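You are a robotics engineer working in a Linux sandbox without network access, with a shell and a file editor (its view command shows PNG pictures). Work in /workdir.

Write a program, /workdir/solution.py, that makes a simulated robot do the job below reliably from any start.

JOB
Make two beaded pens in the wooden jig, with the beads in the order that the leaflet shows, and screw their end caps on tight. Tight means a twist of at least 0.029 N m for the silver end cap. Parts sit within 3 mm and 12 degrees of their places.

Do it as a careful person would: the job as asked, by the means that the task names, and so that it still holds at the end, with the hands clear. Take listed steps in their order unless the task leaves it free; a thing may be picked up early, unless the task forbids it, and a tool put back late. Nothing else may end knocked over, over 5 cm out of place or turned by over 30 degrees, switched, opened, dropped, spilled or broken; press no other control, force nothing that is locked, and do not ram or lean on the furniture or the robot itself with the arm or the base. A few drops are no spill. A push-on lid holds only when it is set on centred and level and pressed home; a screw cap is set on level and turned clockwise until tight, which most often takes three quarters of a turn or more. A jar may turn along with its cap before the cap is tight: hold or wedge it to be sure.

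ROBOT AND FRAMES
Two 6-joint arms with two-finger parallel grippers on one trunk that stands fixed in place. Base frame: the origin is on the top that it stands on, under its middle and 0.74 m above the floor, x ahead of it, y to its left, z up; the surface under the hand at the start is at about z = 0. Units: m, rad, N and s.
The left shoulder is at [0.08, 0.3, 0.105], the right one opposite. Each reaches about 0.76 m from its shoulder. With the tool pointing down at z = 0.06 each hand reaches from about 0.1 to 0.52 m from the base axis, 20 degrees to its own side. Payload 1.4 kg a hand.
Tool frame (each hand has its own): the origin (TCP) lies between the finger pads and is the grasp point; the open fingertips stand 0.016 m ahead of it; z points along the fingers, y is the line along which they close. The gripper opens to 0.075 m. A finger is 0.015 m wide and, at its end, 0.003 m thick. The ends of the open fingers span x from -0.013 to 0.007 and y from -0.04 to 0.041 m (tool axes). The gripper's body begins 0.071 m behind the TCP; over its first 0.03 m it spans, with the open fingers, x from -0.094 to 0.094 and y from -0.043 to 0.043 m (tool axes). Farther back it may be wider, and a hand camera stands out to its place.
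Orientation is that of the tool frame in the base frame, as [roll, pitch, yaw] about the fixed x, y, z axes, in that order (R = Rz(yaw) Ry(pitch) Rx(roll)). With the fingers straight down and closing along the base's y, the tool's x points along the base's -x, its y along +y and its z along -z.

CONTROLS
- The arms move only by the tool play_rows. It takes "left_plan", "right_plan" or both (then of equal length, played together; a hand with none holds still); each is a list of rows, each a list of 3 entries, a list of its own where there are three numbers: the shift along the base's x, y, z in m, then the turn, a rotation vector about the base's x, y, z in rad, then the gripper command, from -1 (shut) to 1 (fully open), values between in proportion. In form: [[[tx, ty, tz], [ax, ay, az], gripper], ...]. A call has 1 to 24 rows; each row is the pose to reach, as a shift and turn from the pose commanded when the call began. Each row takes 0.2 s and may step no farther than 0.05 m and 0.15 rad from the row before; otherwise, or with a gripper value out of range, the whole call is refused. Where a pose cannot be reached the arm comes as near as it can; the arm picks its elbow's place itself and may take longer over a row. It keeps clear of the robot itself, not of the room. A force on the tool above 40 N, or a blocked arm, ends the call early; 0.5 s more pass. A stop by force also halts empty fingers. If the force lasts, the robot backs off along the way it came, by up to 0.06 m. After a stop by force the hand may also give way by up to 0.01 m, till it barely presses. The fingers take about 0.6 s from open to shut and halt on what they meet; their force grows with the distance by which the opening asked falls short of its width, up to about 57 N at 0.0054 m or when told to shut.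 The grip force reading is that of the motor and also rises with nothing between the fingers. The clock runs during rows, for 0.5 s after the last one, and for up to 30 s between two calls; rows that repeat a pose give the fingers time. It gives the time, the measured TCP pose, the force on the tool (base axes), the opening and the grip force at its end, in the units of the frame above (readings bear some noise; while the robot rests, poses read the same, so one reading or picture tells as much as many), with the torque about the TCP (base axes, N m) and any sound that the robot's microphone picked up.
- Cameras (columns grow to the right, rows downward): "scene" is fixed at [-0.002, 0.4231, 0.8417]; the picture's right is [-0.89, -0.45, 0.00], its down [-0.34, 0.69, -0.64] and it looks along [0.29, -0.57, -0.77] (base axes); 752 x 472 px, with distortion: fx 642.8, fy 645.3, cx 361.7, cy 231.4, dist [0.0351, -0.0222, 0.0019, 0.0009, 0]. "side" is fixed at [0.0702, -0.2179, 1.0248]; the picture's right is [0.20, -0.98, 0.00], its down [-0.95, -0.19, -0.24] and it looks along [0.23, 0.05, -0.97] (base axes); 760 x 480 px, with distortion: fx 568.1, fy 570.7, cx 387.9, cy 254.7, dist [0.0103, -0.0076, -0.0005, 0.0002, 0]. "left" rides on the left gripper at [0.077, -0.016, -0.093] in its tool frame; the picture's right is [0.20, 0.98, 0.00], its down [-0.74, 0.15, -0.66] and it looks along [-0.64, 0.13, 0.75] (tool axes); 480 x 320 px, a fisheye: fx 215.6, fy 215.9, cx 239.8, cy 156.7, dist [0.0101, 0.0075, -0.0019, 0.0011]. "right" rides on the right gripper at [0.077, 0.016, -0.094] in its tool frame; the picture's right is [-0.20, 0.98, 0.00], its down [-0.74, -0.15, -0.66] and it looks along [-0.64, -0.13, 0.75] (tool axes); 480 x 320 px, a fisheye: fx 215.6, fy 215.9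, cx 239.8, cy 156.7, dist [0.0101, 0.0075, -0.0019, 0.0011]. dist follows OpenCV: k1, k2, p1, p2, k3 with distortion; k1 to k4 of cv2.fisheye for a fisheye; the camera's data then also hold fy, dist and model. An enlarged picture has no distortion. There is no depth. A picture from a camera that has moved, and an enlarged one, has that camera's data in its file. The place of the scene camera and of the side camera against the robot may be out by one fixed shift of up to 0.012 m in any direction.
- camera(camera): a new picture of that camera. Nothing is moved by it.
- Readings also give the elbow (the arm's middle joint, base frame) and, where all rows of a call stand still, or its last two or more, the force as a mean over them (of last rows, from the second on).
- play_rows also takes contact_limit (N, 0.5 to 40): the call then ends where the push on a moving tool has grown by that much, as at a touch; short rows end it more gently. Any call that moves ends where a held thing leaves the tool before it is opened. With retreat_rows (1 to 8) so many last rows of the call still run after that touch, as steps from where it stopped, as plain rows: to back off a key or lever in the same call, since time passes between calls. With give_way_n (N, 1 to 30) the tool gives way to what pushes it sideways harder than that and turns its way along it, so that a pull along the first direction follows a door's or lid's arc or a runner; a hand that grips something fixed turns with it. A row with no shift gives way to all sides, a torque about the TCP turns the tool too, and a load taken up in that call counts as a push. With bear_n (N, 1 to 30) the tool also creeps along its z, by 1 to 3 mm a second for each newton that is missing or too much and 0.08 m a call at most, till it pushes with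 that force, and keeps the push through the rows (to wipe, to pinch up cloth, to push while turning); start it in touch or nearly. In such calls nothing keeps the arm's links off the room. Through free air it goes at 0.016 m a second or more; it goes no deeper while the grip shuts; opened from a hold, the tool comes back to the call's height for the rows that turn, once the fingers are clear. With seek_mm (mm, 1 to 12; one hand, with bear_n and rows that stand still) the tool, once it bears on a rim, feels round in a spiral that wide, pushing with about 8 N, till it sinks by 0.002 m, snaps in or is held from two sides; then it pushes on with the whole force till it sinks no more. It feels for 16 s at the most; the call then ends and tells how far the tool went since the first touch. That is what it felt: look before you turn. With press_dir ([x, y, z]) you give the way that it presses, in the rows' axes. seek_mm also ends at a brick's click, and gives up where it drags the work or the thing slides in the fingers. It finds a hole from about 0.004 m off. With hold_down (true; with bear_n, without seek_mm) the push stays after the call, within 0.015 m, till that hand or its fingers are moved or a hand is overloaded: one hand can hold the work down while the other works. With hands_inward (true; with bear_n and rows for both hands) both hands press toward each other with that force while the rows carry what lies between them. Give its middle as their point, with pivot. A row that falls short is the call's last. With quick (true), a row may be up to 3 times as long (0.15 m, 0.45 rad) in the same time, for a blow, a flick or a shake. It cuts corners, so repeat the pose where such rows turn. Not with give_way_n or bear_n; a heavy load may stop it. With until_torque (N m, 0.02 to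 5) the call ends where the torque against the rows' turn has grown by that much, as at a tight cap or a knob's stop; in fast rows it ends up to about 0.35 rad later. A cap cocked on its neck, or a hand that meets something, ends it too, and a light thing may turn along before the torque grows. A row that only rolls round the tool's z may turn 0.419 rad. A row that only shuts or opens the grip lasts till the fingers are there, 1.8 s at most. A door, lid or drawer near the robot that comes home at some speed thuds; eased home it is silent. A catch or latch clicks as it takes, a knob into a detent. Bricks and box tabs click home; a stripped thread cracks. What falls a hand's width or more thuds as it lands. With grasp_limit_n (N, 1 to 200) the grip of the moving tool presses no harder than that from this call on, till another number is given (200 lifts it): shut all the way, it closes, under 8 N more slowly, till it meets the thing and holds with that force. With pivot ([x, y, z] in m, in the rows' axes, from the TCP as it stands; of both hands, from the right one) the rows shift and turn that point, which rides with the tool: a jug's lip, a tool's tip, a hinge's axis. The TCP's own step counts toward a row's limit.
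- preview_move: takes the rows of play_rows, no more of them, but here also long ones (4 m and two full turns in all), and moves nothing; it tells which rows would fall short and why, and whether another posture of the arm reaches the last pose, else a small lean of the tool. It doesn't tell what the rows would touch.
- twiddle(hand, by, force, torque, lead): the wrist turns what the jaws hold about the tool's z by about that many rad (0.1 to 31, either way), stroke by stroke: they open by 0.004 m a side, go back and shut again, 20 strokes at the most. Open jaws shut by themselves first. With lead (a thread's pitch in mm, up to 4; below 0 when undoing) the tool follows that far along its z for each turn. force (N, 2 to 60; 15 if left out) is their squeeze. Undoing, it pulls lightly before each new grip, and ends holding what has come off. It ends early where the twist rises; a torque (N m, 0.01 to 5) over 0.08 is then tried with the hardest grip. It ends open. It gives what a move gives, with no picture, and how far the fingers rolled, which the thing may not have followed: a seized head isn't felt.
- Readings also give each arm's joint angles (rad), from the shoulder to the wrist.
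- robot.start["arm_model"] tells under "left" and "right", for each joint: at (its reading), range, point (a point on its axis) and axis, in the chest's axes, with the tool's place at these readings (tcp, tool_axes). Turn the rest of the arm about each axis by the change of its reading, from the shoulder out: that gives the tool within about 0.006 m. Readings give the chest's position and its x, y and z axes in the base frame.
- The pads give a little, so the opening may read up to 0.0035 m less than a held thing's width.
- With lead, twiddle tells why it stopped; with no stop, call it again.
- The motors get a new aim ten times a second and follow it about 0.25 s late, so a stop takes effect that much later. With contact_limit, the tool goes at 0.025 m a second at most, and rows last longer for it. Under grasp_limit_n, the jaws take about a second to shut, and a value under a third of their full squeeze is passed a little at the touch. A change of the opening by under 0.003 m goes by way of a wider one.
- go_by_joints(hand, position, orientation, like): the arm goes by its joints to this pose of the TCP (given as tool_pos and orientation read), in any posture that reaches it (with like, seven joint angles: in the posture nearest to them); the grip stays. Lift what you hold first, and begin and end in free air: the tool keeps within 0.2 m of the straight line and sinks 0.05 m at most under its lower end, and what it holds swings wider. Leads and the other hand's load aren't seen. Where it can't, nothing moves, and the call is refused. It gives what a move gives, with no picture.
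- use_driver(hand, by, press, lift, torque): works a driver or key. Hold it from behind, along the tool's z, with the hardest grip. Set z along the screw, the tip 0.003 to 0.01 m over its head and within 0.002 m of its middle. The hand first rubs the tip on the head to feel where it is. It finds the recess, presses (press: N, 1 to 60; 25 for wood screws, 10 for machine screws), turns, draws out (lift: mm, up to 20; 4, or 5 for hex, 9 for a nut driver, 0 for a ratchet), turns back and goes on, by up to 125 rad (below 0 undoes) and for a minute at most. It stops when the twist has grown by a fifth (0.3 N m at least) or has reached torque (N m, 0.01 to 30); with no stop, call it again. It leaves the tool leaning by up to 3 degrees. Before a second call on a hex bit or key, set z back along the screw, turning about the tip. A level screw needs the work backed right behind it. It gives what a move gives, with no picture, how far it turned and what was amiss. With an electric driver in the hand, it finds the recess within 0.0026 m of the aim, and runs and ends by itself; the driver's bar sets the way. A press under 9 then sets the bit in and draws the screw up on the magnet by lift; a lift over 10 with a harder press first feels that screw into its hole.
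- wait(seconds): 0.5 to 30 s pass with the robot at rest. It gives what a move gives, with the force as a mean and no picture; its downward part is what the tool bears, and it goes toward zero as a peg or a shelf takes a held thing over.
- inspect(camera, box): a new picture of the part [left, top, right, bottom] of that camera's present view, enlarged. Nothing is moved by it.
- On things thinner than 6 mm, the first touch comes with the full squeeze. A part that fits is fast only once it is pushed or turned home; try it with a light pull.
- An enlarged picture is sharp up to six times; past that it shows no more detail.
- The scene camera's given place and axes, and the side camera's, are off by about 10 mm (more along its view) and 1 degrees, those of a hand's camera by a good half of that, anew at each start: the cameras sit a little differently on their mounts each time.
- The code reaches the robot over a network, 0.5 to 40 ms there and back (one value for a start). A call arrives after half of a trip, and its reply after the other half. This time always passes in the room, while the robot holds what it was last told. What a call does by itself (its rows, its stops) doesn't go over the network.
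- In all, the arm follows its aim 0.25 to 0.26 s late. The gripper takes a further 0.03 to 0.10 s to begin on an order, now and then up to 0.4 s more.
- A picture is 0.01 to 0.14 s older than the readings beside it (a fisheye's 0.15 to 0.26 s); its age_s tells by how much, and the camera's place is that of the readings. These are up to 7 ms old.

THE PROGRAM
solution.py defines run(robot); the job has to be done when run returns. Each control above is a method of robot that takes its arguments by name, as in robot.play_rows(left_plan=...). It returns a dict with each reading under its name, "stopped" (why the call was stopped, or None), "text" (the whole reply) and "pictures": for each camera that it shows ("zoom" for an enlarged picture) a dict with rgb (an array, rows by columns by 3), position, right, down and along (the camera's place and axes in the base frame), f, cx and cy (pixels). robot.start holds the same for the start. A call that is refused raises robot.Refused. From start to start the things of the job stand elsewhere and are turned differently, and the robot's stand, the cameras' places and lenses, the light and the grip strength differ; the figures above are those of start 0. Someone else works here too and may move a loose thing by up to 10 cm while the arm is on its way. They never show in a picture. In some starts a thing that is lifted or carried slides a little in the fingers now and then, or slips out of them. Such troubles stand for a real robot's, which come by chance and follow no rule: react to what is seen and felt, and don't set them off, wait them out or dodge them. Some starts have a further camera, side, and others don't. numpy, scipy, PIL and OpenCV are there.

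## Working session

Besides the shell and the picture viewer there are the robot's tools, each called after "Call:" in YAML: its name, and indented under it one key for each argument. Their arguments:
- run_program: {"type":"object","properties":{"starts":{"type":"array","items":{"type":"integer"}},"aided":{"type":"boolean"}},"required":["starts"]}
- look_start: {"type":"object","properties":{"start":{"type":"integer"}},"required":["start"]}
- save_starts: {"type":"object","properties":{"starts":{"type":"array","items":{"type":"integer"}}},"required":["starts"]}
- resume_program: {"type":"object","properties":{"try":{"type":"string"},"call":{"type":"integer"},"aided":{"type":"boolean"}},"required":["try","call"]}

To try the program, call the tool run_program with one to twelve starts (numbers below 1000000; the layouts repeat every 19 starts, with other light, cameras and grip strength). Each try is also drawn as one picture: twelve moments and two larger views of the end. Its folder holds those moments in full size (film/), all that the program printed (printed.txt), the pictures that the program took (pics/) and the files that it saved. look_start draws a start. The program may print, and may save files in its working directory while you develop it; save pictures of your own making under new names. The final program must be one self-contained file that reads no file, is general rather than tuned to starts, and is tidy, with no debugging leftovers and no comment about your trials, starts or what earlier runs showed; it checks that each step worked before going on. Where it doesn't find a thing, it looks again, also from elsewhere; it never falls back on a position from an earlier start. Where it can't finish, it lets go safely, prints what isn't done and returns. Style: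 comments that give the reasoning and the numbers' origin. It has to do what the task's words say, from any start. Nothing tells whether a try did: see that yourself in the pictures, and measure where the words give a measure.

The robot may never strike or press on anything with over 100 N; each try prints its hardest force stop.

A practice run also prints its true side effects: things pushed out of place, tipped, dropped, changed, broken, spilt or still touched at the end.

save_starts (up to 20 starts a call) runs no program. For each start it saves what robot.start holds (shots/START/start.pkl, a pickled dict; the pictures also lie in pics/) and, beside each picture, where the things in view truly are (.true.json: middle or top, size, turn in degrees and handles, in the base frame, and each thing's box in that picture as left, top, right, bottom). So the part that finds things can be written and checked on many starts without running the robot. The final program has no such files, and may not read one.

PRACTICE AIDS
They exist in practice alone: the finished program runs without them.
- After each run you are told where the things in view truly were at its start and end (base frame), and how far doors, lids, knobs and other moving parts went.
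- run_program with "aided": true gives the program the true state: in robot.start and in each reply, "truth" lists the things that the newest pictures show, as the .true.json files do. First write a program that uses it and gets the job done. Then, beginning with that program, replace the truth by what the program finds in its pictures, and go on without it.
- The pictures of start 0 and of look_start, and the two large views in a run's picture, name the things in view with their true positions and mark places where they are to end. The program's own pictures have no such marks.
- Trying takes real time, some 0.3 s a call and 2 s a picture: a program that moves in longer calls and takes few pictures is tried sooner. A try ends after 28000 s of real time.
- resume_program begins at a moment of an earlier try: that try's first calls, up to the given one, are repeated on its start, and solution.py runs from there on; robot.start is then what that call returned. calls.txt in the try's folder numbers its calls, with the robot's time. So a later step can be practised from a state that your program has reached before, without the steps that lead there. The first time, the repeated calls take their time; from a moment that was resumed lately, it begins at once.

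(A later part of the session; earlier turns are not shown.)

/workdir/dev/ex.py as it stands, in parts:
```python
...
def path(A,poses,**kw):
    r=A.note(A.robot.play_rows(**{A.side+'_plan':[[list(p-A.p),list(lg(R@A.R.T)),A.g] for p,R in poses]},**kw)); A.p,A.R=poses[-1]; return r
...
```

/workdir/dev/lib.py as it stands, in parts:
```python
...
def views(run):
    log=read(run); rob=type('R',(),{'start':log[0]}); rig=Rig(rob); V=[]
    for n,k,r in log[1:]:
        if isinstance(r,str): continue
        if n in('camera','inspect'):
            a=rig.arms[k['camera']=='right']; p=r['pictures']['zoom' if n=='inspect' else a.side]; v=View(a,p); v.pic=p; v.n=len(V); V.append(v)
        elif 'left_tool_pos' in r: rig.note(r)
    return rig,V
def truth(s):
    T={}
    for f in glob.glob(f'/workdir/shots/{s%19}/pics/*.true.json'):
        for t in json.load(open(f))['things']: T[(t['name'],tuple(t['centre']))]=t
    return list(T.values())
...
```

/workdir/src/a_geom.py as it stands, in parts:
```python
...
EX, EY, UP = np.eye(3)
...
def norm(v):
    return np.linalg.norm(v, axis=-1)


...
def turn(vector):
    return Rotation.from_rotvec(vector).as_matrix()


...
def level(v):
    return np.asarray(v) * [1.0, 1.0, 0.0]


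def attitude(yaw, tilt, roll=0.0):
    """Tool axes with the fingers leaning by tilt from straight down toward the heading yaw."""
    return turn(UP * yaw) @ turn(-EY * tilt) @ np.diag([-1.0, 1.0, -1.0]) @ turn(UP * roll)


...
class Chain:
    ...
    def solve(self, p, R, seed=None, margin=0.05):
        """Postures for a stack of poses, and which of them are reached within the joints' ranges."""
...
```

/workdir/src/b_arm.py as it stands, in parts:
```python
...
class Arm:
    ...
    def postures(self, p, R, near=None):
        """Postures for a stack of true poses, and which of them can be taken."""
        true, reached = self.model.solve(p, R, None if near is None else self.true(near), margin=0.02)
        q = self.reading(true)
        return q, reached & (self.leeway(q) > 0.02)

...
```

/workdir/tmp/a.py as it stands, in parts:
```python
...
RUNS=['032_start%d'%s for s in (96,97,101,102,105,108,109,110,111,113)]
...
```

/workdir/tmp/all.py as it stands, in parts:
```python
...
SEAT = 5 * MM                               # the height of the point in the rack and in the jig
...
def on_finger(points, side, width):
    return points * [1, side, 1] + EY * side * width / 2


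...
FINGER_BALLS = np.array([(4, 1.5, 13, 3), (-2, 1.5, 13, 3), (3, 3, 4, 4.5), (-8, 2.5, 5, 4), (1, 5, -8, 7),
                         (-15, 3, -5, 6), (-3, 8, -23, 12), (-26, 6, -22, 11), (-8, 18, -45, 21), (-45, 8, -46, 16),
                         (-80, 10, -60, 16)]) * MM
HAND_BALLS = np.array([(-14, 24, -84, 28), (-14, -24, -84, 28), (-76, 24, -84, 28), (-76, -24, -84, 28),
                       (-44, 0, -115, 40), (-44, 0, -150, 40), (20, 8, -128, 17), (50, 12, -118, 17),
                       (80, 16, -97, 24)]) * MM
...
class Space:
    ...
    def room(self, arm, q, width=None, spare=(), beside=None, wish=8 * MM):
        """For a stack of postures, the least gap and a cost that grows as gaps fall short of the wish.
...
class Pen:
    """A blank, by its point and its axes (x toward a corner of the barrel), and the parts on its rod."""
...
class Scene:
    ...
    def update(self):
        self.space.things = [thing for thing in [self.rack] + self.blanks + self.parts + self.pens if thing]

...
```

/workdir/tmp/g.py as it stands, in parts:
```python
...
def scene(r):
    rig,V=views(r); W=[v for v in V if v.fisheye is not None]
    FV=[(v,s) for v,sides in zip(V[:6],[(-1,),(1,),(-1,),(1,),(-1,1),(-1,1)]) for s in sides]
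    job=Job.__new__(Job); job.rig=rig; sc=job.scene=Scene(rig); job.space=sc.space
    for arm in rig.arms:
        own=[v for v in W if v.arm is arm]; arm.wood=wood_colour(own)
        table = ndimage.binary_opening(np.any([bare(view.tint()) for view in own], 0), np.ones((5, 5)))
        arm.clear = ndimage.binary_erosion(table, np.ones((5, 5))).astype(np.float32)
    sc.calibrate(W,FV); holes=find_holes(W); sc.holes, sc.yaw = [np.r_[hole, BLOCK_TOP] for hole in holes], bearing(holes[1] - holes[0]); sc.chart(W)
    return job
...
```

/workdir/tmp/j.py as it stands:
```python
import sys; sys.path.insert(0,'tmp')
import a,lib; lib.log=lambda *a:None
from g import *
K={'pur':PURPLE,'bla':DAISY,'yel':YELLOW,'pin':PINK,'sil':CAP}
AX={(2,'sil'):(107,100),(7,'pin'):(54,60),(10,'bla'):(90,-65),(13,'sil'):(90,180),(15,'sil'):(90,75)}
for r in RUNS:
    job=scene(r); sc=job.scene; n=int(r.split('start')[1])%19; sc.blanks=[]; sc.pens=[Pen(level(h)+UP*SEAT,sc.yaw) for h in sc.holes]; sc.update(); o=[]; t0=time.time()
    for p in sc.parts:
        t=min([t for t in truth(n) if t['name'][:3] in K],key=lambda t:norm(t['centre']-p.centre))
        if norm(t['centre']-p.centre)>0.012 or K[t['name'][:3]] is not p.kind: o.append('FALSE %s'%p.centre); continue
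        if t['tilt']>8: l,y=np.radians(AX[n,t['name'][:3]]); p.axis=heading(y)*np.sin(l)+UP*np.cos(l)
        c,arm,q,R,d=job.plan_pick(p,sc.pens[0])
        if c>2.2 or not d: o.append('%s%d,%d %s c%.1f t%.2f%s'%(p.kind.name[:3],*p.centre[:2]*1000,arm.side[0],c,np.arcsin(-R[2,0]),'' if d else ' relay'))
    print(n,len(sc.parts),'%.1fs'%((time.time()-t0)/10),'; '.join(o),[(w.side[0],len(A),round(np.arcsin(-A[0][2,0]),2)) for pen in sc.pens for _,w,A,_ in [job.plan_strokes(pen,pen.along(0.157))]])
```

```bash
cd /workdir; sed -n 260,500p src/i_job.py; cat dev/mk.sh dev/tail.txt dev/off.py dev/fm.py
```

```text
            return
        pad = pad_point(R, part.rest())
        arm.line(part.centre + 0.012 * UP, R, pad)
        arm.nudge(pad, part.centre + 0.012 * UP, 1.2 * MM, 3 * MM, tries=3)
        # Aiming a little low lets the fingertips rest on the table, which sets their height better than the joints can.
        arm.line(part.centre - 2.5 * MM * UP, R, pad, pace=6 * MM)
        p, R = arm.pose()
        log("down", p + R @ pad - part.centre)
        arm.shut(PINCH)
        log("width", arm.width)
        if not holds(arm, kind, 1.8 * MM if part.axis is UP else 3.5 * MM):
            arm.open(opening(kind))
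            arm.shift(0.04 * UP)
            raise Trouble(f"the fingers missed the {kind.name}")
        p, R = arm.pose()
        centre = p + R @ (R.T @ (part.centre - p) * [1, 0, 1])
        axis = unit(R @ (R.T @ part.axis * [1, 0, 1])) if part.axis is not UP else UP
        axis = -axis if kind is not CAP and axis @ R[:, 2] > 0 else axis
        arm.grip = Grip(arm, kind, centre - axis * kind.height / 2, frame_about(axis))
        arm.grip.fit = direct
        self.scene.parts.remove(part)
        self.scene.update()
        arm.shift(0.05 * UP)

    def put_down(self, grip):
        """Set a part down in a free place where a hand gets at it well, and as nearly upright as the table allows."""
        arm, kind = grip.arm, grip.kind
        upright = upright_tilt(kind, grip.axes[:, 2])
        middle = grip.point + grip.axes[:, 2] * kind.height / 2
        bases = np.array([other.chain.base for other in self.rig.arms for _ in range(24)])
        ways = np.array([heading(yaw) * reach for reach in (0.26, 0.3, 0.35) for yaw in np.linspace(-1.3, 0.3, 8)])
        spots = bases + np.r_[ways, ways * [1, -1, 1]]
        free = self.space.gaps(spots + 0.06 * UP) > 0.059
        options = []
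        for tilt in {np.clip(upright, low, TILTS[-1]) for low in (-0.6, -0.3)}:
            attitudes = np.array([attitude(yaw, tilt) for yaw in AROUND[::2]])
            which, how = np.array(list(itertools.product(np.flatnonzero(free), range(len(attitudes))))).T
            R = attitudes[how]
            lowest = max(Part(kind, middle, axis=R[0] @ grip.axes[:, 2]).rest(),
                         ((FINGER_TIP - middle) @ -R[0, 2]).max())
            places = spots[which] + lowest * UP - R @ middle
            q, cost = self.rate(arm, [places + 0.05 * UP, places + 3 * MM * UP], R, opening(kind))
            cost += 0.15 * (q[:, 5] ** 2 + (q[:, 4] - np.pi / 2) ** 2) + 8 * abs(upright - tilt) + norm(spots[which] - arm.pose()[0])
            if abs(upright - tilt) > 0.4:
                # If it falls back on its side, the end that belongs on top is to face an arm.
                cost += 2 * (unit(level(R @ grip.axes[:, 2])) * unit(spots - bases)[which]).sum(1)
            best = cost.argmin()
            options.append((cost[best], q[best], R[best], spots[which[best]], lowest, abs(upright - tilt)))
        cost, q, R, spot, lowest, lean = min(options, key=lambda option: option[0])
        log("put", spot, cost, upright, lean)
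        if cost > 45:
            raise Trouble(f"there is no place to put the {kind.name} down")
        self.space.travel(arm, q)
        arm.line(spot + (lowest - 1 * MM) * UP, R, middle, pace=8 * MM)
        p, R = arm.pose()
        part = Part(kind, level(p + R @ middle), axis=UP if lean < 0.7 else unit(level(R @ grip.axes[:, 2])))
        part.centre[2] = part.rest()
        self.let_go(grip, opening(kind))
        arm.shift(0.05 * UP)
        self.scene.parts.insert(0, part)
        self.scene.update()

    def thread(self, grip, pen):
        arm, kind, tip = grip.arm, grip.kind, pen.along(PEN_LENGTH)
        grip.fit = False        # should this fail, the part is set down and taken anew
        arms = self.take_posts(grip, tip, AROUND)
        arm.line(tip + 10 * MM * UP, point=grip.point)

        def held_outline(view, mouth):
            axis = grip.place()[1][:, 2]
            return outside(part_outline(view, kind, mouth + axis * kind.height / 2, axis), grip.covers(view))

        def free_rod(view, top):
            mouth, axes = grip.place()
            cover = hull(view.project(mouth + held.strays[view.arm] + (kind.body + UP * kind.height / 2) @ axes.T))
            return outside(rod_outline(view, top, pen.axes[:, 2], min(PEN_LENGTH - pen.filled(), 0.03)),
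                           [cover] + grip.covers(view))

        held, rod = Track(held_outline, grow=0.03), Track(free_rod, swing=0.04)

        def measure(reach):
            nonlocal tip
            views = [a.zoom(tip - 2 * MM * UP, 0.028) for a in arms]
            mouth = held.find(views, grip.place()[0], reach)
            grip.seen_at(mouth)
            tip = rod.find(views, tip, reach)
            log("rod", held.share, rod.share, mouth - tip, grip.point, tip, held.strays[arm], rod.strays[arm])
            return mouth - tip

        measure(8 * MM)
        for attempt in range(4):
            for _ in range(3):
                arm.nudge(grip.point, tip - 3 * MM * arm.dip_line(grip.point)[0], 0.4 * MM, 1 * MM)
                gap = measure(2.5 * MM)
                if norm(level(gap + gap[2] * arm.dip_line(grip.point)[0])) < 0.7 * MM and gap[2] > 0.5 * MM:
                    break
            arm.dip(grip.point, gap[2] + 6 * MM)
            gap = grip.place()[0] - tip
            log("dip", gap, arm.force / 1000)
            if gap[2] < -2 * MM:
                break
            arm.dip(grip.point, -6 * MM)
        else:
            raise Trouble(f"the {kind.name} does not go onto the rod")
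        pen.axes = frame_about(tip - pen.point, pen.axes[:, 0])
        pen.point = tip - pen.axes[:, 2] * PEN_LENGTH
        self.let_go(grip, opening(kind))
        arm.shift(0.03 * UP - 0.02 * arm.pose()[1][:, 2])
        centre = pen.along(min(pen.filled(), PEN_LENGTH - 3 * MM) + kind.height / 2)
        view = arms[1].zoom(centre, 0.025)
        fit = view.edges.fit(part_outline(view, kind, centre, mouth=False), view.project(centre), pixels_for(view, centre, 6 * MM), 0.04)
        log("on", fit.share, (fit.pixel - view.project(centre)) / pixels_for(view, centre, 1), has_colour(view, kind, centre))
        if fit.share < 0.4 or not has_colour(view, kind, centre):
            raise Lost(f"the {kind.name} did not stay on the rod")
        pen.parts.append(kind)
        self.scene.update()

    # ---- screwing

    def plan_strokes(self, pen, centre):
        """The hand and the longest run of headings through which it can turn the cap, clockwise."""
        options, yaws = [], np.radians(np.arange(180, -180, -5))
        for arm, tilt in itertools.product(self.rig.arms, (0.35, 0.45, 0.55, 0.65, 0.75)):
            attitudes = np.array([attitude(yaw, tilt) for yaw in yaws])
            pad = pad_point(attitudes[0], CAP.height / 2 - 1 * MM)
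            q, cost = self.rate(arm, [centre - attitudes @ pad], attitudes, 0.03, [pen])
            runs, count = ndimage.label((cost < 1.2) & (arm.leeway(q) > 0.08))
            for run in range(1, count + 1):
                index = np.flatnonzero(runs == run)
                index = index[max(0, (len(index) - 23) // 2):][:23]
                options.append((len(index) - 5 * tilt, arm, attitudes[index], pad))
        return max(options, key=lambda option: option[0], default=[0] * 4)

    def screw(self, pen):
        centre = pen.along(PEN_LENGTH - 3 * MM + CAP.height / 2)
        worth, arm, attitudes, pad = self.plan_strokes(pen, centre)
        if worth < 3:
            raise Trouble("no hand can turn the cap")
        log("strokes", arm.side, len(attitudes), np.arcsin(-attitudes[0][2, 0]))
        self.space.travel(self.rig.other(arm), TUCKED)
        arm.set_jaws(0.03)
        self.space.travel(arm, arm.postures(centre + 0.035 * UP - attitudes[0] @ pad, attitudes[0])[0][0])
        arm.line(centre + 0.012 * UP, attitudes[0], pad)

        def sweep(order):
            return arm.follow(arm.postures(centre - order @ pad, order, arm.q)[0])

        turned = 0
        for stroke in range(26):
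            view = arm.zoom(centre - 6 * MM * UP, 0.02)
            cap, share = range_by_size(view, lambda at: part_outline(view, CAP, at), centre, 6 * MM, 0.04)
            below = cap - UP * (CAP.height + PINK.height) / 2
            fit = view.edges.fit(outside(part_outline(view, PINK, below, mouth=False), [hull(view.project(cap + CAP.body))]),
                                 view.project(below), pixels_for(view, below, 4 * MM), 0.03)
            ray = view.ray(fit.pixel)
            gap = below[2] - (view.eye + ray * norm(level(below - view.eye)) / norm(level(ray)))[2]
            ray = unit(cap - view.eye)
            seen = view.eye + ray * (0.8 * norm(centre - view.eye) + 0.2 * norm(cap - view.eye))
            p, R = arm.pose()
            log("cap", turned / 2 / np.pi, share, fit.share, gap * 1000, cap - centre, p + R @ pad - seen)
            centre = seen
            if stroke == 0:
                arm.line(centre, attitudes[0], pad)
            arm.nudge(pad, centre, 1.5 * MM, 1 * MM, tries=3)
            arm.shut(16)
            first = arm.width
            sweep(attitudes[1::2] if len(attitudes) % 2 == 0 else attitudes[2::2])
            p, R = arm.pose()
            log("stroke", first, arm.width, p + R @ pad - centre)
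            turned += (len(attitudes) - 1) * np.radians(5)
            arm.open(0.03)
            if turned > 5.3 * 2 * np.pi:
                break
            sweep(attitudes[::-1][1::2] if len(attitudes) % 2 == 0 else attitudes[::-1][2::2])
        arm.shift(0.04 * UP)
        pen.tight = True

    # ---- the order of the steps

    def next_step(self):
        scene = self.scene
        grip = next((arm.grip for arm in self.rig.arms if arm.grip), None)
        if not scene.holes:
            return scene.first_survey, ()
        if None in scene.pens:
            return (self.seat_blank, (grip,)) if grip else (self.fetch_blank, ())
        for pen in scene.pens:
            if CAP in pen.parts and not pen.tight:
                return self.screw, (pen,)
        pen = min(scene.pens, key=lambda pen: len(pen.parts))
        if grip:
            return (self.thread, (grip, pen)) if grip.fit else (self.put_down, (grip,))
        if CAP not in pen.parts:
            return self.fetch_part, (pen, (BEADS + (CAP,))[len(pen.parts)])

    def do(self):
        troubles = 0
        while step := self.next_step():
            try:
                step[0](*step[1])
            except Trouble as trouble:
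                log("TROUBLE", trouble)
                troubles += 1
                if troubles > 5:
                    raise
                for arm in self.rig.arms:
                    if arm.grip and arm.width < 4 * MM:
                        arm.grip, trouble = None, Lost()
                if isinstance(trouble, Lost):
                    self.scene.survey_again()
        for arm in self.rig.arms:
            self.space.travel(arm, TUCKED)


def opening(kind):
    return 2 * kind.radius + 14 * MM


def holds(arm, kind, within):
    """Whether the fingers' opening is that of a part; the pads give by about 0.7 mm."""
    return abs(arm.width - 2 * kind.radius + 0.7 * MM) < within


def upright_tilt(kind, axis):
    """The tool's tilt at which a part with this axis in the tool stands. A bead may stand on either end."""
    tilt = np.arctan2(-axis[..., 0], -axis[..., 2])
    return tilt if kind is CAP else wrap(2 * tilt) / 2


def run(robot):
    Job(robot).do()
#!/bin/bash
# dev build: mk.sh [checkpoint] [extra file]
cd /workdir; (cat src/*.py dev/tail.txt; echo "CK='$1'"; [ -n "$2" ] && cat $2) > solution.py; python3 -m py_compile solution.py


# ================= dev harness
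import sys, os, pickle, io, traceback, time
sys.path.insert(0, '/workdir/dev')
from rec import Rec, read
ROB = [None]; NFIT = [0]; LOGF = [None]
def log(*a):
    def f(x):
        if isinstance(x, np.ndarray): return '[' + ' '.join('%.1f' % (v * 1000) for v in x.ravel()) + ']'
        if isinstance(x, (float, np.floating)): return '%.3g' % x
        return str(x)
    r = ROB[0]; line = '%d/%ds f%d ' % (r.n + r.base, r.t, NFIT[0]) + ' '.join(map(f, a)) if r else ' '.join(map(f, a))
    if LOGF[0]: LOGF[0].write(line + '\n'); LOGF[0].flush()
    else: print(line)
class Pk(pickle.Pickler):
    def persistent_id(s, o):
        if isinstance(o, Rec): return 'ROB'
        if o is UP: return 'UP'
        if isinstance(o, (type, Kind)):
            for k, v in globals().items():
                if v is o and (isinstance(o, Kind) or o.__module__ == Job.__module__): return k
class Up(pickle.Unpickler):
    def persistent_load(s, k): return ROB[0] if k == 'ROB' else globals()[k]
View.__getstate__ = lambda s: {k: v for k, v in s.__dict__.items() if k not in ('edges', 'logs')}
def checkpoint(job):
    if ROB[0].robot:
        with open('ck%04d.pkl' % (ROB[0].n + ROB[0].base), 'wb') as f: Pk(f).dump(job)
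_fit = Edges.fit
FITS = []
def fit(s, outline, anchor, reach, *a, **k):
    f = _fit(s, outline, anchor, reach, *a, **k); v = s.view
    if getattr(v, 'num', None) is None: v.num = NFIT[0]; NFIT[0] += 1; v.over = v.rgb.copy()
    if len(outline) and (reach < 12 or not getattr(v, 'twice', 0)) and not globals().get('QUIET'):
        z = ((outline[:, :2] - anchor) @ [1, 1j]) * f.scale * np.exp(1j * f.turn); p = np.round(np.c_[z.real, z.imag] + f.pixel).astype(int)
        p = p[v.holds(p)]; v.over[p[:, 1], p[:, 0]] = (0, 255, 0) if f.share > 0.4 else (255, 0, 0)
        cv2.imwrite(FITDIR + '/%03d.jpg' % v.num, v.over[::-1, ::-1, ::-1], [1, 92])
    return f
View.__getstate__ = lambda s: {k: v for k, v in s.__dict__.items() if k not in ('edges', 'logs', 'over', 'num')}
Edges.fit = fit
_next = Job.next_step
def next_step(s):
    if s.scene.holes: checkpoint(s)
    st = _next(s)
    if st: log('STEP', st[0].__name__, *[getattr(x, 'name', x) for x in st[1] if not isinstance(x, (Pen, Grip))])
    return st
Job.next_step = next_step
def run(robot, ck=None):
    global FITDIR
    ck = ck or CK; FITDIR = 'fit' if not isinstance(robot, Rec) else '/workdir/tmp/fit'; os.makedirs(FITDIR, exist_ok=True)
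    ROB[0] = robot if isinstance(robot, Rec) else Rec(robot); ROB[0].t = 0
    if ROB[0].robot: LOGF[0] = open('log.txt', 'w')
    ROB[0].base = int(ck[-8:-4]) - ROB[0].n if ck else 0
    try:
        job = Up(open('/workdir/runs/' + ck, 'rb')).load() if ck else Job(ROB[0])
        ROB[0].job = job
        (DEV if 'DEV' in globals() else Job.do)(job)
    except SystemExit: pass
    except BaseException:
        log(traceback.format_exc()[-1500:])
    log('END')
"""offline replay: off.py RUN [ck number]"""
import sys,os,glob; sys.path[:0]=['/workdir/dev','/workdir']
os.system('rm -f /workdir/tmp/fit/*')
import solution as S
from rec import *
run=sys.argv[1]; r=Rec(None,run); ck=None
base=int(open(f'/workdir/runs/{run}/log.txt').readline().split('/')[0]); S.CK=''
if len(sys.argv)>2:
    ck=f'{run}/ck{int(sys.argv[2]):04d}.pkl'; r.n=int(sys.argv[2])-base
S.run(r,ck)
"""montage of fit overlays: fm.py RUN|tmp cols size a:b|i ..."""
import sys,glob,cv2,numpy as np,os
d='/workdir/tmp/fit' if sys.argv[1]=='tmp' else glob.glob(f'/workdir/runs/{sys.argv[1]}*')[0]+'/fit'; cols=int(sys.argv[2]); H=int(sys.argv[3]); idx=[]
for a in sys.argv[4:]: idx+=range(*map(int,a.split(':'))) if ':' in a else [int(a)]
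ims=[]
for i in idx:
    im=cv2.imread(f'{d}/{i:03d}.jpg')
    if im is None: continue
    im=cv2.resize(im,(H,H),interpolation=cv2.INTER_AREA) if im.shape[0]!=H or im.shape[1]!=H else im; im=(255*(im/255.)**0.8).astype(np.uint8); cv2.putText(im,str(i),(3,14),0,0.5,(0,255,255),1); ims.append(im)
ims+=[ims[0]*0]*(-len(ims)%cols); cv2.imwrite('/workdir/tmp/m.png',np.vstack([np.hstack(ims[i:i+cols]) for i in range(0,len(ims),cols)]))
```

```bash
cd /workdir; sed -i 's/BLOCK_TOP/JIG_SIZE[2]/' tmp/g.py; cat dev/lib.py; cat tmp/a.py; cat dev/rec.py; cat dev/calls.py; time python3 tmp/j.py
```

```text
import sys,glob,pickle,json,time; sys.path.insert(0,'/workdir/dev')
from rec import *
exec(compile(''.join(open(f).read() for f in sorted(glob.glob('/workdir/src/*.py'))),'/workdir/tmp/all.py','exec'))
open('/workdir/tmp/all.py','w').write(''.join(open(f).read() for f in sorted(glob.glob('/workdir/src/*.py'))))
np.set_printoptions(precision=2,suppress=True,linewidth=190)
def views(run):
    log=read(run); rob=type('R',(),{'start':log[0]}); rig=Rig(rob); V=[]
    for n,k,r in log[1:]:
        if isinstance(r,str): continue
        if n in('camera','inspect'):
            a=rig.arms[k['camera']=='right']; p=r['pictures']['zoom' if n=='inspect' else a.side]; v=View(a,p); v.pic=p; v.n=len(V); V.append(v)
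        elif 'left_tool_pos' in r: rig.note(r)
    return rig,V
def truth(s):
    T={}
    for f in glob.glob(f'/workdir/shots/{s%19}/pics/*.true.json'):
        for t in json.load(open(f))['things']: T[(t['name'],tuple(t['centre']))]=t
    return list(T.values())
def show(ims,cols=4,name='m',gamma=1):
    ims=[np.dstack([i]*3) if i.ndim==2 else i for i in ims]; H=max(i.shape[0] for i in ims); W=max(i.shape[1] for i in ims)
    ims=[np.pad(i,((0,H-i.shape[0]),(0,W-i.shape[1]),(0,0))) for i in ims]; ims+=[ims[0]*0]*(-len(ims)%cols if len(ims)>cols else 0)
    M=np.vstack([np.hstack(ims[i:i+cols]) for i in range(0,len(ims),cols)])
    cv2.imwrite(f'/workdir/tmp/{name}.png',(255*(M[...,::-1]/255.)**gamma).astype(np.uint8))
def dots(im,px,col=(0,255,0),r=1):
    for p in np.reshape(px,(-1,2)):
        if np.abs(p).max()<5000: cv2.circle(im,(int(p[0]*16),int(p[1]*16)),r*16,col,-1,cv2.LINE_AA,4)
    return im
import os
if os.path.exists('/workdir/tmp/m.png'): os.remove('/workdir/tmp/m.png')
def draw(v,ol,f=None,anchor=None,im=None,col=(0,255,0)):
    im=v.rgb.copy() if im is None else im; p=ol[:,:2]
    if f is not None:
        z=((p-anchor)@[1,1j])*f.scale*np.exp(1j*f.turn); p=np.c_[z.real,z.imag]+f.pixel
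    for x,y in np.round(p).astype(int):
        if 0<=x<im.shape[1] and 0<=y<im.shape[0]: im[y,x]=col
    return im
def label(im,t,y=14):
    im=np.ascontiguousarray(im); cv2.putText(im,t,(3,y),0,0.45,(255,255,0),1,cv2.LINE_AA); return im
def crop(im,c,h,k=1):
    c=np.round(c).astype(int); im=np.pad(im,((h*4,h*4),(h*4,h*4),(0,0))); c=np.clip(c+4*h,h,np.array(im.shape[1::-1])-h)
    return cv2.resize(im[c[1]-h:c[1]+h,c[0]-h:c[0]+h][::-1,::-1],None,fx=k,fy=k,interpolation=cv2.INTER_NEAREST if k>=1 else cv2.INTER_AREA)
import sys; sys.path.insert(0,'dev')
from lib import *
RUNS=['032_start%d'%s for s in (96,97,101,102,105,108,109,110,111,113)]
def calib(r,pr=True):
    rig,V=views(r); W=[v for v in V if v.fisheye is not None]; cal=Calibration(rig); t0=time.time()
    for a in rig.arms: a.wood=wood_colour([v for v in W if v.arm is a])
    FV=[(v,s) for v,sides in zip(V[:6],[(-1,),(1,),(-1,),(1,),(-1,1),(-1,1)]) for s in sides]
    S={k:[Sighting(v,v.direction(p),0.0012) for v in W for p in coloured_beads(v,k)] for k in BEADS if k.colour}
    for rad,slack in ((0.04,8),(0.015,3),(0.008,1),(0.008,1)):
        F=[fingertip(v,s,170 if slack>3 else 20) for v,s in FV]
        cal.tips=[(on_finger(PAD_CORNER,s,v.width),Sighting(v,v.direction(f.pixel),0.001)) for (v,s),f in zip(FV,F) if f.share>0.4]
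        P=[p for k in S for p in gather(k,S[k],rad)[:2]]
        if slack==1:
            for p in P: p.floor=BOARD_TOP*(old[np.argmin(norm(old-p.centre)),2]-p.kind.height/2>BOARD_TOP/2)
        cal.solve(P,slack); old=np.array([p.centre for p in P])
        for v in V: v.place()
    T=truth(int(r.split('start')[1]))
    if pr:
      print(r,'%.1f'%(time.time()-t0),end='')
      e=np.array([norm(unit((p.centre-s.view.eye)@s.view.axes)-s.direction) for p in P for s in p.sightings])*1000
      print('  ',*[(len(p.sightings),*((p.centre-min(T,key=lambda t:norm(t['centre']-p.centre))['centre'])*1000).round().astype(int).tolist()) for p in P],'med %.1f max %.1f mrad'%(np.median(e),e.max()))
      0 and print('   tips',np.array([norm(unit((p-s.view.arm.lens)@s.view.arm.lens_axes)-s.direction) for p,s in cal.tips])*1000)
    return rig,V,W,P,FV,cal
if __name__=='__main__':
  ims=[]
  for r in RUNS:
    rig,V,W,P,FV,cal=calib(r)
    for v,s in FV*(len(ims)<32):
        a=v.project(v.tcp+v.tool@on_finger(PAD_CORNER,s,v.width)); im=None
        for c in finger_covers(v,v.tcp,v.tool,v.width,[s]): im=draw(v,trace(c),im=im)
        ims.append(crop(im,a+[0,90],115))
  show(ims,8,gamma=0.7)
"""dev only: record / replay of robot calls"""
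import pickle,glob,os,cv2,numpy as np
class Refused(Exception): pass
def pack(r):
    if isinstance(r,str) or not r.get('pictures'): return r
    return dict(r,pictures={k:dict(p,rgb=cv2.imencode('.png',p['rgb'])[1].tobytes()) for k,p in r['pictures'].items()})
def unpack(r):
    if isinstance(r,str) or not r.get('pictures'): return r
    return dict(r,pictures={k:dict(p,rgb=cv2.imdecode(np.frombuffer(p['rgb'],np.uint8),1) if isinstance(p['rgb'],bytes) else p['rgb']) for k,p in r['pictures'].items()})
class Rec:
    def __init__(s,robot,run=None,upto=0):
        s.robot=robot; s.t=0; s.n=0; s.old=[]; s.upto=upto; s.f=None; s.k=0
        s.Refused=robot.Refused if robot else Refused
        if run:
            s.old=read(run,False); s.start=unpack(s.old.pop(0))
        else: s.start=robot.start
        if robot: s.put(pack(s.start))
    def put(s,x):
        if s.f is None or s.f.tell()>30e6: s.f=open('log%02d.pkl'%s.k,'wb'); s.k+=1
        pickle.dump(x,s.f); s.f.flush()
    def __getattr__(s,name):
        def call(**kw):
            n=s.n
            if s.old and (n<s.upto or not s.robot):
                if n>=len(s.old): raise EOFError('log ends')
                nm,k0,p=s.old[n]; r=unpack(p)
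                if nm!=name: raise EOFError(f'replay diverged at {n}: {nm} vs {name}')
            else:
                try: r=getattr(s.robot,name)(**kw)
                except s.Refused as e: r=str(e)
                p=pack(r)
            s.n+=1
            if s.robot: s.put((name,kw,p))
            if isinstance(r,str): raise s.Refused(r)
            s.t=r.get('time',s.t)
            return r
        return call
def read(run,full=True):
    out=[]
    for fn in sorted(glob.glob(f'/workdir/runs/{run}/log*.pkl')):
        f=open(fn,'rb')
        while True:
            try: out.append(pickle.load(f))
            except (EOFError,pickle.UnpicklingError): break
    return [unpack(out[0])]+[(n,k,unpack(r)) for n,k,r in out[1:]] if full else out
"""calls.py RUN a b : what the calls reported"""
import sys; sys.path.insert(0,'/workdir/dev')
from rec import *
log=read(sys.argv[1],False)[1:]
for n in range(int(sys.argv[2]),min(len(log),int(sys.argv[3]))):
    nm,k,r=log[n]
    if isinstance(r,str): print(n,nm,'REFUSED',r); continue
    if nm in('inspect','camera','wait'): continue
    s='left' if 'left_plan' in k or k.get('hand')=='left' else 'right'; pl=k.get(s+'_plan',[[[0,0,0],0,0]])
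    print(n,s[0],len(pl),(np.array(pl[-1][0])*1000).round(1),r[s+'_tool_pos'],r[s+'_joint angles'],r[s+'_contact_force'],r[s+'_gripper_width'],[l[:230] for l in r['text'].split('\n') if not l.startswith(('left','right','chest','time'))])
1 10 0.3s  [('l', 23, np.float64(0.45)), ('l', 23, np.float64(0.35))]
2 10 0.2s pur614,264 l c3.1 t0.55; end454,-109 l c7.7 t0.66 relay [('r', 23, np.float64(0.45)), ('l', 23, np.float64(0.45))]
6 10 0.3s yel599,90 l c3.6 t0.66 [('r', 23, np.float64(0.35)), ('l', 23, np.float64(0.55))]
7 10 0.3s pur679,81 l cinf t-0.60 relay; pin225,-44 l c2.2 t0.66 relay [('r', 23, np.float64(0.45)), ('l', 23, np.float64(0.45))]
10 10 0.3s dai174,-241 l c5.5 t0.66 relay [('r', 23, np.float64(0.35)), ('l', 23, np.float64(0.35))]
13 10 0.3s pur170,367 l c8.5 t-0.45 relay; end366,374 l c2.9 t0.66 relay [('l', 23, np.float64(0.35)), ('l', 23, np.float64(0.35))]
14 10 0.3s pur678,-12 l cinf t-0.60 relay [('r', 23, np.float64(0.35)), ('r', 23, np.float64(0.35))]
15 10 0.3s pin379,-3 r c4.5 t0.25; end378,-167 l c4.0 t0.66 relay [('r', 23, np.float64(0.35)), ('l', 23, np.float64(0.35))]
16 10 0.3s pin425,9 r c3.9 t0.25 [('r', 23, np.float64(0.35)), ('l', 23, np.float64(0.35))]
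18 10 0.3s  [('l', 23, np.float64(0.45)), ('l', 23, np.float64(0.35))]
real	1m48.950s
user	1m52.131s
sys	0m1.735s
```

```bash
cd /workdir; cat > tmp/k.py <<'E'
import sys; sys.path.insert(0,'tmp')
from a import *
for n in range(19):
    T=[t for t in truth(n) if t['name'][:3] in('pur','bla','yel','pin','sil') and 'blank' not in t['name']]
    print(n,len(T),[(t['name'][:3],*(np.array(t['centre'])*1000).round().astype(int).tolist()) for t in T if min(norm(np.array(t['centre'][:2])-[0.08,s*0.3]) for s in(-1,1))>0.52])
rig,V=views(RUNS[3])
a=rig.arms[0]; print(a.chain.low,a.chain.high,a.chain.points,a.chain.tcp)
for tilt in (0.55,0.66,0.72,0.78,0.9,1.0,1.2):
    r=np.arange(0.5,0.8,0.002); R=attitude(0,tilt); q,ok=a.chain.solve(np.c_[0.08+r,0.3+0*r,0.007+0*r],[R]*len(r),margin=0.02)
    print(tilt,r[ok].max(),q[ok][-1])
E
python3 tmp/k.py
```

```text
0 10 []
1 10 [('pin', 615, 237, 7)]
2 10 [('pur', 616, 264, 8)]
3 10 [('pin', 517, 15, 7)]
4 10 []
5 10 []
6 10 [('yel', 601, 90, 7)]
7 10 [('pur', 684, 76, 8)]
8 10 []
9 10 [('pin', 639, 141, 7)]
10 10 []
11 10 []
12 10 []
13 10 []
14 10 [('pur', 680, -14, 8)]
15 10 []
16 10 [('pin', 620, 190, 7)]
17 10 []
18 10 [('yel', 614, 168, 7)]
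[-2.58 -1.54  0.03 -1.54  0.03 -2.06] [3.02 2.06 3.05 1.54 3.11 2.06] [[0.06 0.3  0.06]
 [0.08 0.3  0.1 ]
 [0.19 0.3  0.34]
 [0.44 0.3  0.35]
 [0.48 0.3  0.28]
 [0.44 0.3  0.24]] [0.4  0.3  0.11]
0.55 0.5860000000000001 [-0.    1.24  0.4   0.95  1.57 -0.  ]
0.66 0.6140000000000001 [-0.    1.28  0.36  0.84  1.57 -0.  ]
0.72 0.6280000000000001 [-0.    1.28  0.38  0.76  1.57 -0.  ]
0.78 0.6420000000000001 [-0.    1.3   0.39  0.68  1.57 -0.  ]
0.9 0.6680000000000001 [-0.    1.32  0.41  0.51  1.57  0.  ]
1.0 0.6900000000000002 [-0.    1.43  0.26  0.45  1.57  0.  ]
1.2 0.7220000000000002 [-0.    1.44  0.38  0.12  1.57  0.  ]
```

```bash
cd /workdir; cat > tmp/k.py <<'E'
import sys; sys.path.insert(0,'tmp')
from a import *
rig,V=views(RUNS[3])
a=rig.arms[1]
own=np.concatenate([np.c_[on_finger(FINGER_BALLS[:, :3], side, 0.03), FINGER_BALLS[:, 3]] for side in (-1, 1)]+[HAND_BALLS])
own=own[own[:,2]<-0.02]
for bank in (0,0.15,0.3,0.45,0.6):
  out=[]
  P=[(y,t,b) for y in np.radians(np.arange(-180,180,10)) for t in np.arange(-0.7,0.71,0.1) for b in (bank,-bank)]
  R=np.array([attitude(y,t)@turn(EX*b) for y,t,b in P])
  ok0=((own[:,:3]-[0,0,0.012])@R[:,2].T+0.008-own[:,3:]).min(0)>-0.002
  R=R[ok0]; P=np.array(P)[ok0]; best=None
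  for r in np.arange(0.6,0.75,0.005):
    q,ok=a.chain.solve(np.array([0.06+r,-0.3,0.008])-R[:,:,2]*0.010,R,margin=0.06); ok&=q[:,2]>0.5
    if ok.any(): best=r,P[ok][0],q[ok][0],ok.sum()
  print(bank,best)
E
python3 tmp/k.py
```

```text
0 (np.float64(0.64), array([-0.17,  0.7 ,  0.  ]), array([0.02, 1.17, 0.56, 0.72, 1.7 , 0.15]), np.int64(6))
0.15 (np.float64(0.645), array([-0.52,  0.7 , -0.15]), array([0.03, 1.2 , 0.5 , 0.75, 1.78, 0.42]), np.int64(6))
0.3 (np.float64(0.66), array([-0.52,  0.7 , -0.3 ]), array([-0.01,  1.22,  0.51,  0.67,  1.61,  0.38]), np.int64(2))
0.45 (np.float64(0.675), array([-0.87,  0.7 , -0.45]), array([0.01, 1.21, 0.55, 0.58, 1.74, 0.64]), np.int64(4))
0.6 (np.float64(0.6950000000000001), array([-1.05,  0.7 , -0.6 ]), array([0.  , 1.24, 0.55, 0.48, 1.75, 0.74]), np.int64(2))
```

```bash
cd /workdir; ls shots/7/pics shots/14/pics; python3 - <<'E'
import cv2,numpy as np,glob
ims=[cv2.imread(glob.glob(f'shots/{n}/pics/*scene.png')[0]) for n in (7,14)]
H=min(i.shape[0] for i in ims); ims=[cv2.resize(i,(800,500)) for i in ims]
cv2.imwrite('tmp/m.png',np.hstack(ims))
E
python3 - <<'E'
import sys; sys.path.insert(0,'/workdir/tmp'); sys.path.insert(0,'/workdir/dev')
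from lib import *
for n in (7,14):
    print([(t['name'][:10],*(np.array(t['centre'])*1000).round().astype(int).tolist(),t.get('turn')) for t in truth(n)])
E
```

```text
shots/14/pics:
000_left.json
000_left.png
000_left.true.json
000_right.json
000_right.png
000_right.true.json
000_scene.json
000_scene.png
000_scene.true.json
000_side.json
000_side.png
000_side.true.json

shots/7/pics:
000_left.json
000_left.png
000_left.true.json
000_right.json
000_right.png
000_right.true.json
000_scene.json
000_scene.png
000_scene.true.json
000_side.json
000_side.png
000_side.true.json
[('pen blank', 513, 190, 82, None), ('purple rou', 684, 76, 8, None), ('black dais', 456, -62, 9, None), ('yellow dru', 306, 272, 7, None), ('pink round', 440, 173, 7, None), ('pen blank', 501, 119, 82, None), ('purple rou', 264, -245, 8, None), ('black dais', 412, -245, 9, None), ('yellow dru', 277, -122, 17, None), ('pink round', 227, -44, 8, None), ('silver end', 197, 43, 7, None), ('silver end', 419, -201, 7, None), ('bearing co', 415, 350, 5, None), ('bearing co', 415, 410, 5, None), ('crank hand', 287, 371, 9, None), ('bead board', 355, 160, 8, None)]
[('pen blank', 494, 61, 82, None), ('purple rou', 680, -14, 8, None), ('black dais', 203, 90, 9, None), ('yellow dru', 354, 58, 17, None), ('pink round', 272, 71, 7, None), ('pen blank', 489, -10, 82, None), ('purple rou', 257, -397, 8, None), ('black dais', 209, -328, 9, None), ('yellow dru', 298, -135, 7, None), ('pink round', 251, -73, 7, None), ('silver end', 406, 149, 7, None), ('silver end', 234, -243, 7, None), ('bearing co', 415, 310, 5, None), ('bearing co', 415, 250, 5, None), ('bead board', 355, -340, 8, None), ('crank hand', 287, 271, 9, None)]
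```

View /workdir/tmp/m.png

```text
The path /workdir/tmp/m.png does not exist. Please provide a valid path.
```

```bash
cd /workdir; python3 - <<'E'
import cv2,numpy as np,glob
ims=[cv2.imread(glob.glob(f'shots/{n}/pics/*scene.png')[0]) for n in (7,14)]
H=min(i.shape[0] for i in ims); ims=[cv2.resize(i,(800,500)) for i in ims]
cv2.imwrite('tmp/m.png',np.hstack(ims))
E
```

```text
(no output)
```

View /workdir/tmp/m.png

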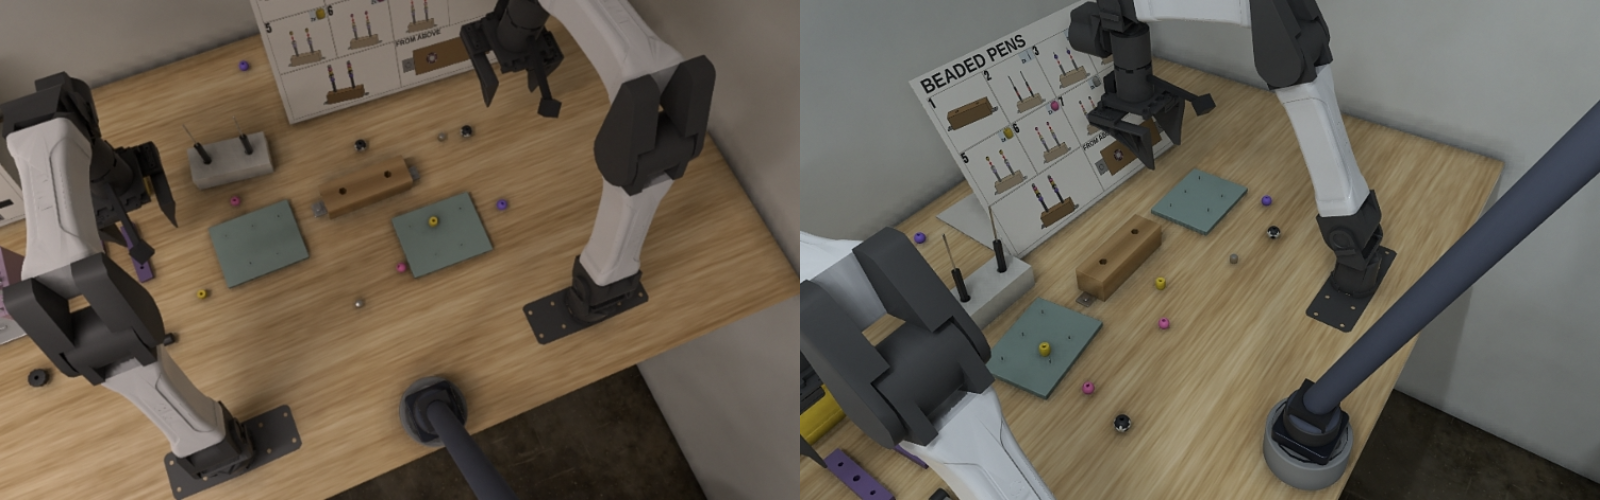

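```bash
cd /workdir; cat > tmp/k.py <<'E'
import sys; sys.path.insert(0,'tmp')
from a import *
rig,V=views(RUNS[3])
a=rig.arms[0]
own=np.concatenate([np.c_[on_finger(FINGER_BALLS[:, :3], side, 0.03), FINGER_BALLS[:, 3]] for side in (-1, 1)]+[HAND_BALLS*[1,-1,1,1]])
own=own[own[:,2]<-0.02]
for bank in (0,0.15,-0.15,0.3,-0.3,0.45,-0.45,0.6,-0.6):
  out=[]
  P=[(y,t,bank) for y in np.radians(np.arange(-180,180,10)) for t in np.arange(-0.7,1.1,0.04)]
  R=np.array([attitude(y,t)@turn(EX*b) for y,t,b in P])
  ok0=((own[:,:3]-[0,0,0.011])@R[:,2].T+0.008-own[:,3:]).min(0)>0.003
  R=R[ok0]; P=np.array(P)[ok0]; best=None
  for r in np.arange(0.63,0.75,0.005):
    q,ok=a.chain.solve(np.array([0.06+r,0.3,0.008])-R[:,:,2]*0.011,R,margin=0.06); ok&=q[:,2]>0.5
    if ok.any(): best=round(r,3),P[ok][0],q[ok][0],ok.sum(),R[ok][0][2]
  print(bank,best)
E
python3 tmp/k.py
```

```text
0 (np.float64(0.66), array([-0.17,  0.78,  0.  ]), array([-0.03,  1.19,  0.56,  0.62,  1.43, -0.15]), np.int64(3), array([-0.7 ,  0.  , -0.71]))
0.15 (np.float64(0.665), array([0.17, 0.78, 0.15]), array([-0.02,  1.19,  0.57,  0.59,  1.53,  0.11]), np.int64(2), array([-0.7 , -0.11, -0.7 ]))
-0.15 (np.float64(0.655), array([-0.35,  0.74, -0.15]), array([-0.01,  1.17,  0.58,  0.64,  1.48, -0.26]), np.int64(2), array([-0.67,  0.11, -0.73]))
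0.3 (np.float64(0.675), array([0.35, 0.78, 0.3 ]), array([-0.03,  1.23,  0.51,  0.58,  1.5 ,  0.22]), np.int64(2), array([-0.7 , -0.21, -0.68]))
-0.3 (np.float64(0.66), array([-0.52,  0.7 , -0.3 ]), array([ 0.01,  1.21,  0.52,  0.66,  1.53, -0.38]), np.int64(1), array([-0.64,  0.23, -0.73]))
0.45 (np.float64(0.68), array([0.7 , 0.74, 0.45]), array([-0.02,  1.19,  0.61,  0.5 ,  1.61,  0.48]), np.int64(2), array([-0.67, -0.32, -0.66]))
-0.45 (np.float64(0.67), array([-0.87,  0.66, -0.45]), array([ 0.  ,  1.21,  0.53,  0.63,  1.43, -0.66]), np.int64(1), array([-0.61,  0.34, -0.71]))
0.6 (np.float64(0.695), array([0.87, 0.7 , 0.6 ]), array([-0.03,  1.24,  0.55,  0.46,  1.59,  0.61]), np.int64(2), array([-0.64, -0.43, -0.63]))
-0.6 (np.float64(0.69), array([-1.92, -0.3 , -0.6 ]), array([ 0.08,  1.26,  0.52,  0.7 ,  1.66, -1.96]), np.int64(1), array([ 0.3 ,  0.54, -0.79]))
```

```bash
cd /workdir; grep -n "attitude(" src/*.py | grep -v "def "; cat > tmp/k.py <<'E'
import sys; sys.path.insert(0,'tmp')
import a,lib; lib.log=lambda *a:None
from g import *
for r,c in ((RUNS[3],(0.684,0.076,0.0075)),(RUNS[6],(0.680,-0.014,0.0075))):
  job=scene(r); sc=job.scene; sc.blanks=[]; sc.pens=[Pen(level(h)+UP*SEAT,sc.yaw) for h in sc.holes]; sc.update()
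  p=max(sc.parts,key=lambda p:p.centre[0]); print(p.centre*1000, [x.errors[18:21]*1000 for x in job.rig.arms])
  arm=job.rig.arms[0]
  for bank in (0,0.3,-0.3,0.45,-0.45,0.6,-0.6,0.75,-0.75,-0.9):
    P=np.array([(y,t,bank) for y in np.radians(np.arange(-180,180,10)) for t in np.arange(-0.6,0.85,0.06)])
    R=np.array([attitude(y,t)@turn(EX*b) for y,t,b in P])
    q,ok=arm.postures(p.centre+0.004*UP-R[:,:,2]*0.012,R); ok&=q[:,2]>0.45
    if not ok.any(): continue
    gap,cost=job.space.room(arm,q[ok],0.028,[p]); i=np.argsort(cost+10*np.abs(R[ok][:,2,1]))[:2]
    for j in i: print(bank,ok.sum(),P[ok][j],q[ok][j],'gap %.1f cost %.1f incl %.2f'%(gap[j]*1000,cost[j],R[ok][j,2,1]))
E
python3 tmp/k.py
```

```text
src/i_job.py:46:        attitudes = np.array([attitude(yaw, tilt) for yaw, tilt, _ in options])
src/i_job.py:86:            attitudes = np.array([attitude(bearing(pen.axes[:, 0]) + flat + off, tilt) for flat, off, tilt in poses])
src/i_job.py:198:        attitudes = np.array([attitude(*pose) for pose in zip(yaws.ravel(), tilts.ravel())])
src/i_job.py:295:            attitudes = np.array([attitude(yaw, tilt) for yaw in AROUND[::2]])
src/i_job.py:383:            attitudes = np.array([attitude(yaw, tilt) for yaw in yaws])
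[679.59  81.45   7.4 ] [array([15.33,  5.28, -0.79]), array([-15.92,  -8.65,   3.25])]
0 15 [-0.7   0.78  0.  ] [ 0.3   1.11  0.7   0.53  1.29 -0.31] gap 4.4 cost 1.5 incl 0.00
0 15 [-0.7   0.84  0.  ] [ 0.29  1.03  0.89  0.36  1.27 -0.29] gap 0.6 cost 1.7 incl 0.00
0.3 25 [-0.35  0.84  0.3 ] [ 0.26  1.03  0.91  0.32  1.2  -0.08] gap -0.5 cost 1.8 incl -0.20
0.3 25 [-0.35  0.78  0.3 ] [ 0.26  1.11  0.72  0.49  1.21 -0.08] gap 0.4 cost 1.7 incl -0.21
-0.3 25 [-1.22  0.84 -0.3 ] [ 0.28  1.    0.97  0.31  1.16 -0.64] gap -5.8 cost 4.0 incl 0.20
-0.3 25 [-1.05  0.84 -0.3 ] [ 0.32  0.95  1.06  0.21  1.31 -0.49] gap -5.8 cost 4.1 incl 0.20
0.45 53 [-0.17  0.84  0.45] [0.25 1.   0.99 0.22 1.17 0.04] gap -3.0 cost 2.5 incl -0.29
0.45 53 [0.35 0.78 0.45] [0.35 0.93 1.12 0.16 1.64 0.46] gap 0.2 cost 2.4 incl -0.31
-0.45 53 [-1.4   0.84 -0.45] [ 0.29  0.94  1.1   0.18  1.15 -0.73] gap -11.3 cost 5.2 incl 0.29
-0.45 53 [-1.75  0.72 -0.45] [ 0.25  1.19  0.54  0.73  0.98 -1.14] gap -0.5 cost 4.8 incl 0.33
0.6 127 [0.52 0.78 0.6 ] [ 0.34  0.88  1.26 -0.    1.64  0.56] gap -1.2 cost 3.4 incl -0.40
0.6 127 [0.52 0.72 0.6 ] [0.33 0.9  1.19 0.08 1.61 0.59] gap -1.4 cost 3.3 incl -0.42
-0.6 124 [-2.09  0.54 -0.6 ] [ 0.26  1.2   0.52  0.81  0.98 -1.51] gap -1.9 cost 5.0 incl 0.48
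-0.6 124 [-2.09  0.6  -0.6 ] [ 0.24  1.23  0.46  0.84  0.92 -1.49] gap -1.8 cost 5.3 incl 0.47
0.75 168 [0.   0.78 0.75] [0.19 1.06 0.95 0.18 0.96 0.15] gap -4.4 cost 5.4 incl -0.48
0.75 168 [0.   0.84 0.75] [0.19 1.02 1.06 0.06 0.97 0.14] gap -11.7 cost 5.7 incl -0.45
-0.75 168 [-2.09  0.48 -0.75] [ 0.28  0.96  1.07  0.32  1.05 -1.44] gap -3.5 cost 6.1 incl 0.60
-0.75 168 [-2.27  0.42 -0.75] [ 0.26  1.02  0.93  0.5   0.97 -1.66] gap -3.5 cost 6.0 incl 0.62
-0.9 190 [-2.27  0.48 -0.9 ] [ 0.25  0.92  1.23  0.12  0.92 -1.52] gap -4.8 cost 9.3 incl 0.69
-0.9 190 [-2.27  0.42 -0.9 ] [ 0.26  0.91  1.25  0.11  0.97 -1.56] gap -4.9 cost 9.1 incl 0.72
[678.4  -12.91   7.4 ] [array([17.82,  1.8 ,  1.22]), array([ 1.96, -0.72,  1.89])]
0 2 [-0.52  0.84  0.  ] [ 0.48  1.22  0.52  0.47  1.54 -0.  ] gap 0.6 cost 1.3 incl 0.00
0 2 [-0.35  0.84  0.  ] [0.51 1.24 0.49 0.5  1.69 0.14] gap 0.6 cost 1.3 incl 0.00
0.3 6 [-0.17  0.84  0.3 ] [0.45 1.15 0.7  0.34 1.48 0.21] gap 0.5 cost 1.7 incl -0.20
0.3 6 [-0.35  0.84  0.3 ] [0.41 1.22 0.55 0.44 1.32 0.08] gap 0.5 cost 1.7 incl -0.20
-0.3 5 [-1.05  0.78 -0.3 ] [ 0.48  1.24  0.48  0.52  1.46 -0.37] gap 1.7 cost 1.7 incl 0.21
-0.3 5 [-1.05  0.84 -0.3 ] [ 0.47  1.13  0.73  0.33  1.43 -0.35] gap -5.8 cost 2.3 incl 0.20
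0.45 13 [0.   0.78 0.45] [0.43 1.16 0.68 0.35 1.44 0.33] gap 0.2 cost 2.2 incl -0.31
0.45 13 [0.   0.84 0.45] [0.44 1.09 0.85 0.2  1.46 0.32] gap -2.0 cost 2.4 incl -0.29
-0.45 14 [-1.22  0.72 -0.45] [ 0.5   1.2   0.58  0.46  1.51 -0.49] gap 0.0 cost 2.6 incl 0.33
-0.45 14 [-1.4   0.72 -0.45] [ 0.47  1.21  0.55  0.5   1.35 -0.64] gap 0.0 cost 2.6 incl 0.33
0.6 40 [0.   0.78 0.6 ] [0.39 1.15 0.75 0.25 1.26 0.31] gap -1.2 cost 3.1 incl -0.40
0.6 40 [0.   0.72 0.6 ] [0.38 1.24 0.54 0.42 1.24 0.33] gap -1.4 cost 2.9 incl -0.42
-0.6 42 [-1.57  0.66 -0.6 ] [ 0.48  1.11  0.78  0.32  1.38 -0.77] gap -1.6 cost 3.9 incl 0.45
-0.6 42 [-1.4   0.72 -0.6 ] [ 0.5   1.07  0.88  0.21  1.5  -0.6 ] gap -4.5 cost 4.2 incl 0.42
0.75 120 [0.17 0.72 0.75] [0.37 1.11 0.86 0.14 1.23 0.46] gap -2.7 cost 4.6 incl -0.51
0.75 120 [0.17 0.78 0.75] [0.38 1.07 0.97 0.03 1.26 0.43] gap -4.4 cost 5.0 incl -0.48
-0.75 119 [-1.75  0.6  -0.75] [ 0.49  1.03  0.99  0.13  1.39 -0.9 ] gap -3.2 cost 5.8 incl 0.56
-0.75 119 [-1.75  0.54 -0.75] [ 0.5   1.04  0.95  0.18  1.43 -0.93] gap -3.3 cost 5.6 incl 0.58
-0.9 159 [-1.92  0.48 -0.9 ] [ 0.5   0.98  1.17 -0.06  1.4  -1.07] gap -4.8 cost 9.0 incl 0.69
-0.9 159 [-1.92  0.54 -0.9 ] [ 0.48  0.97  1.18 -0.09  1.36 -1.02] gap -6.4 cost 9.2 incl 0.67
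```

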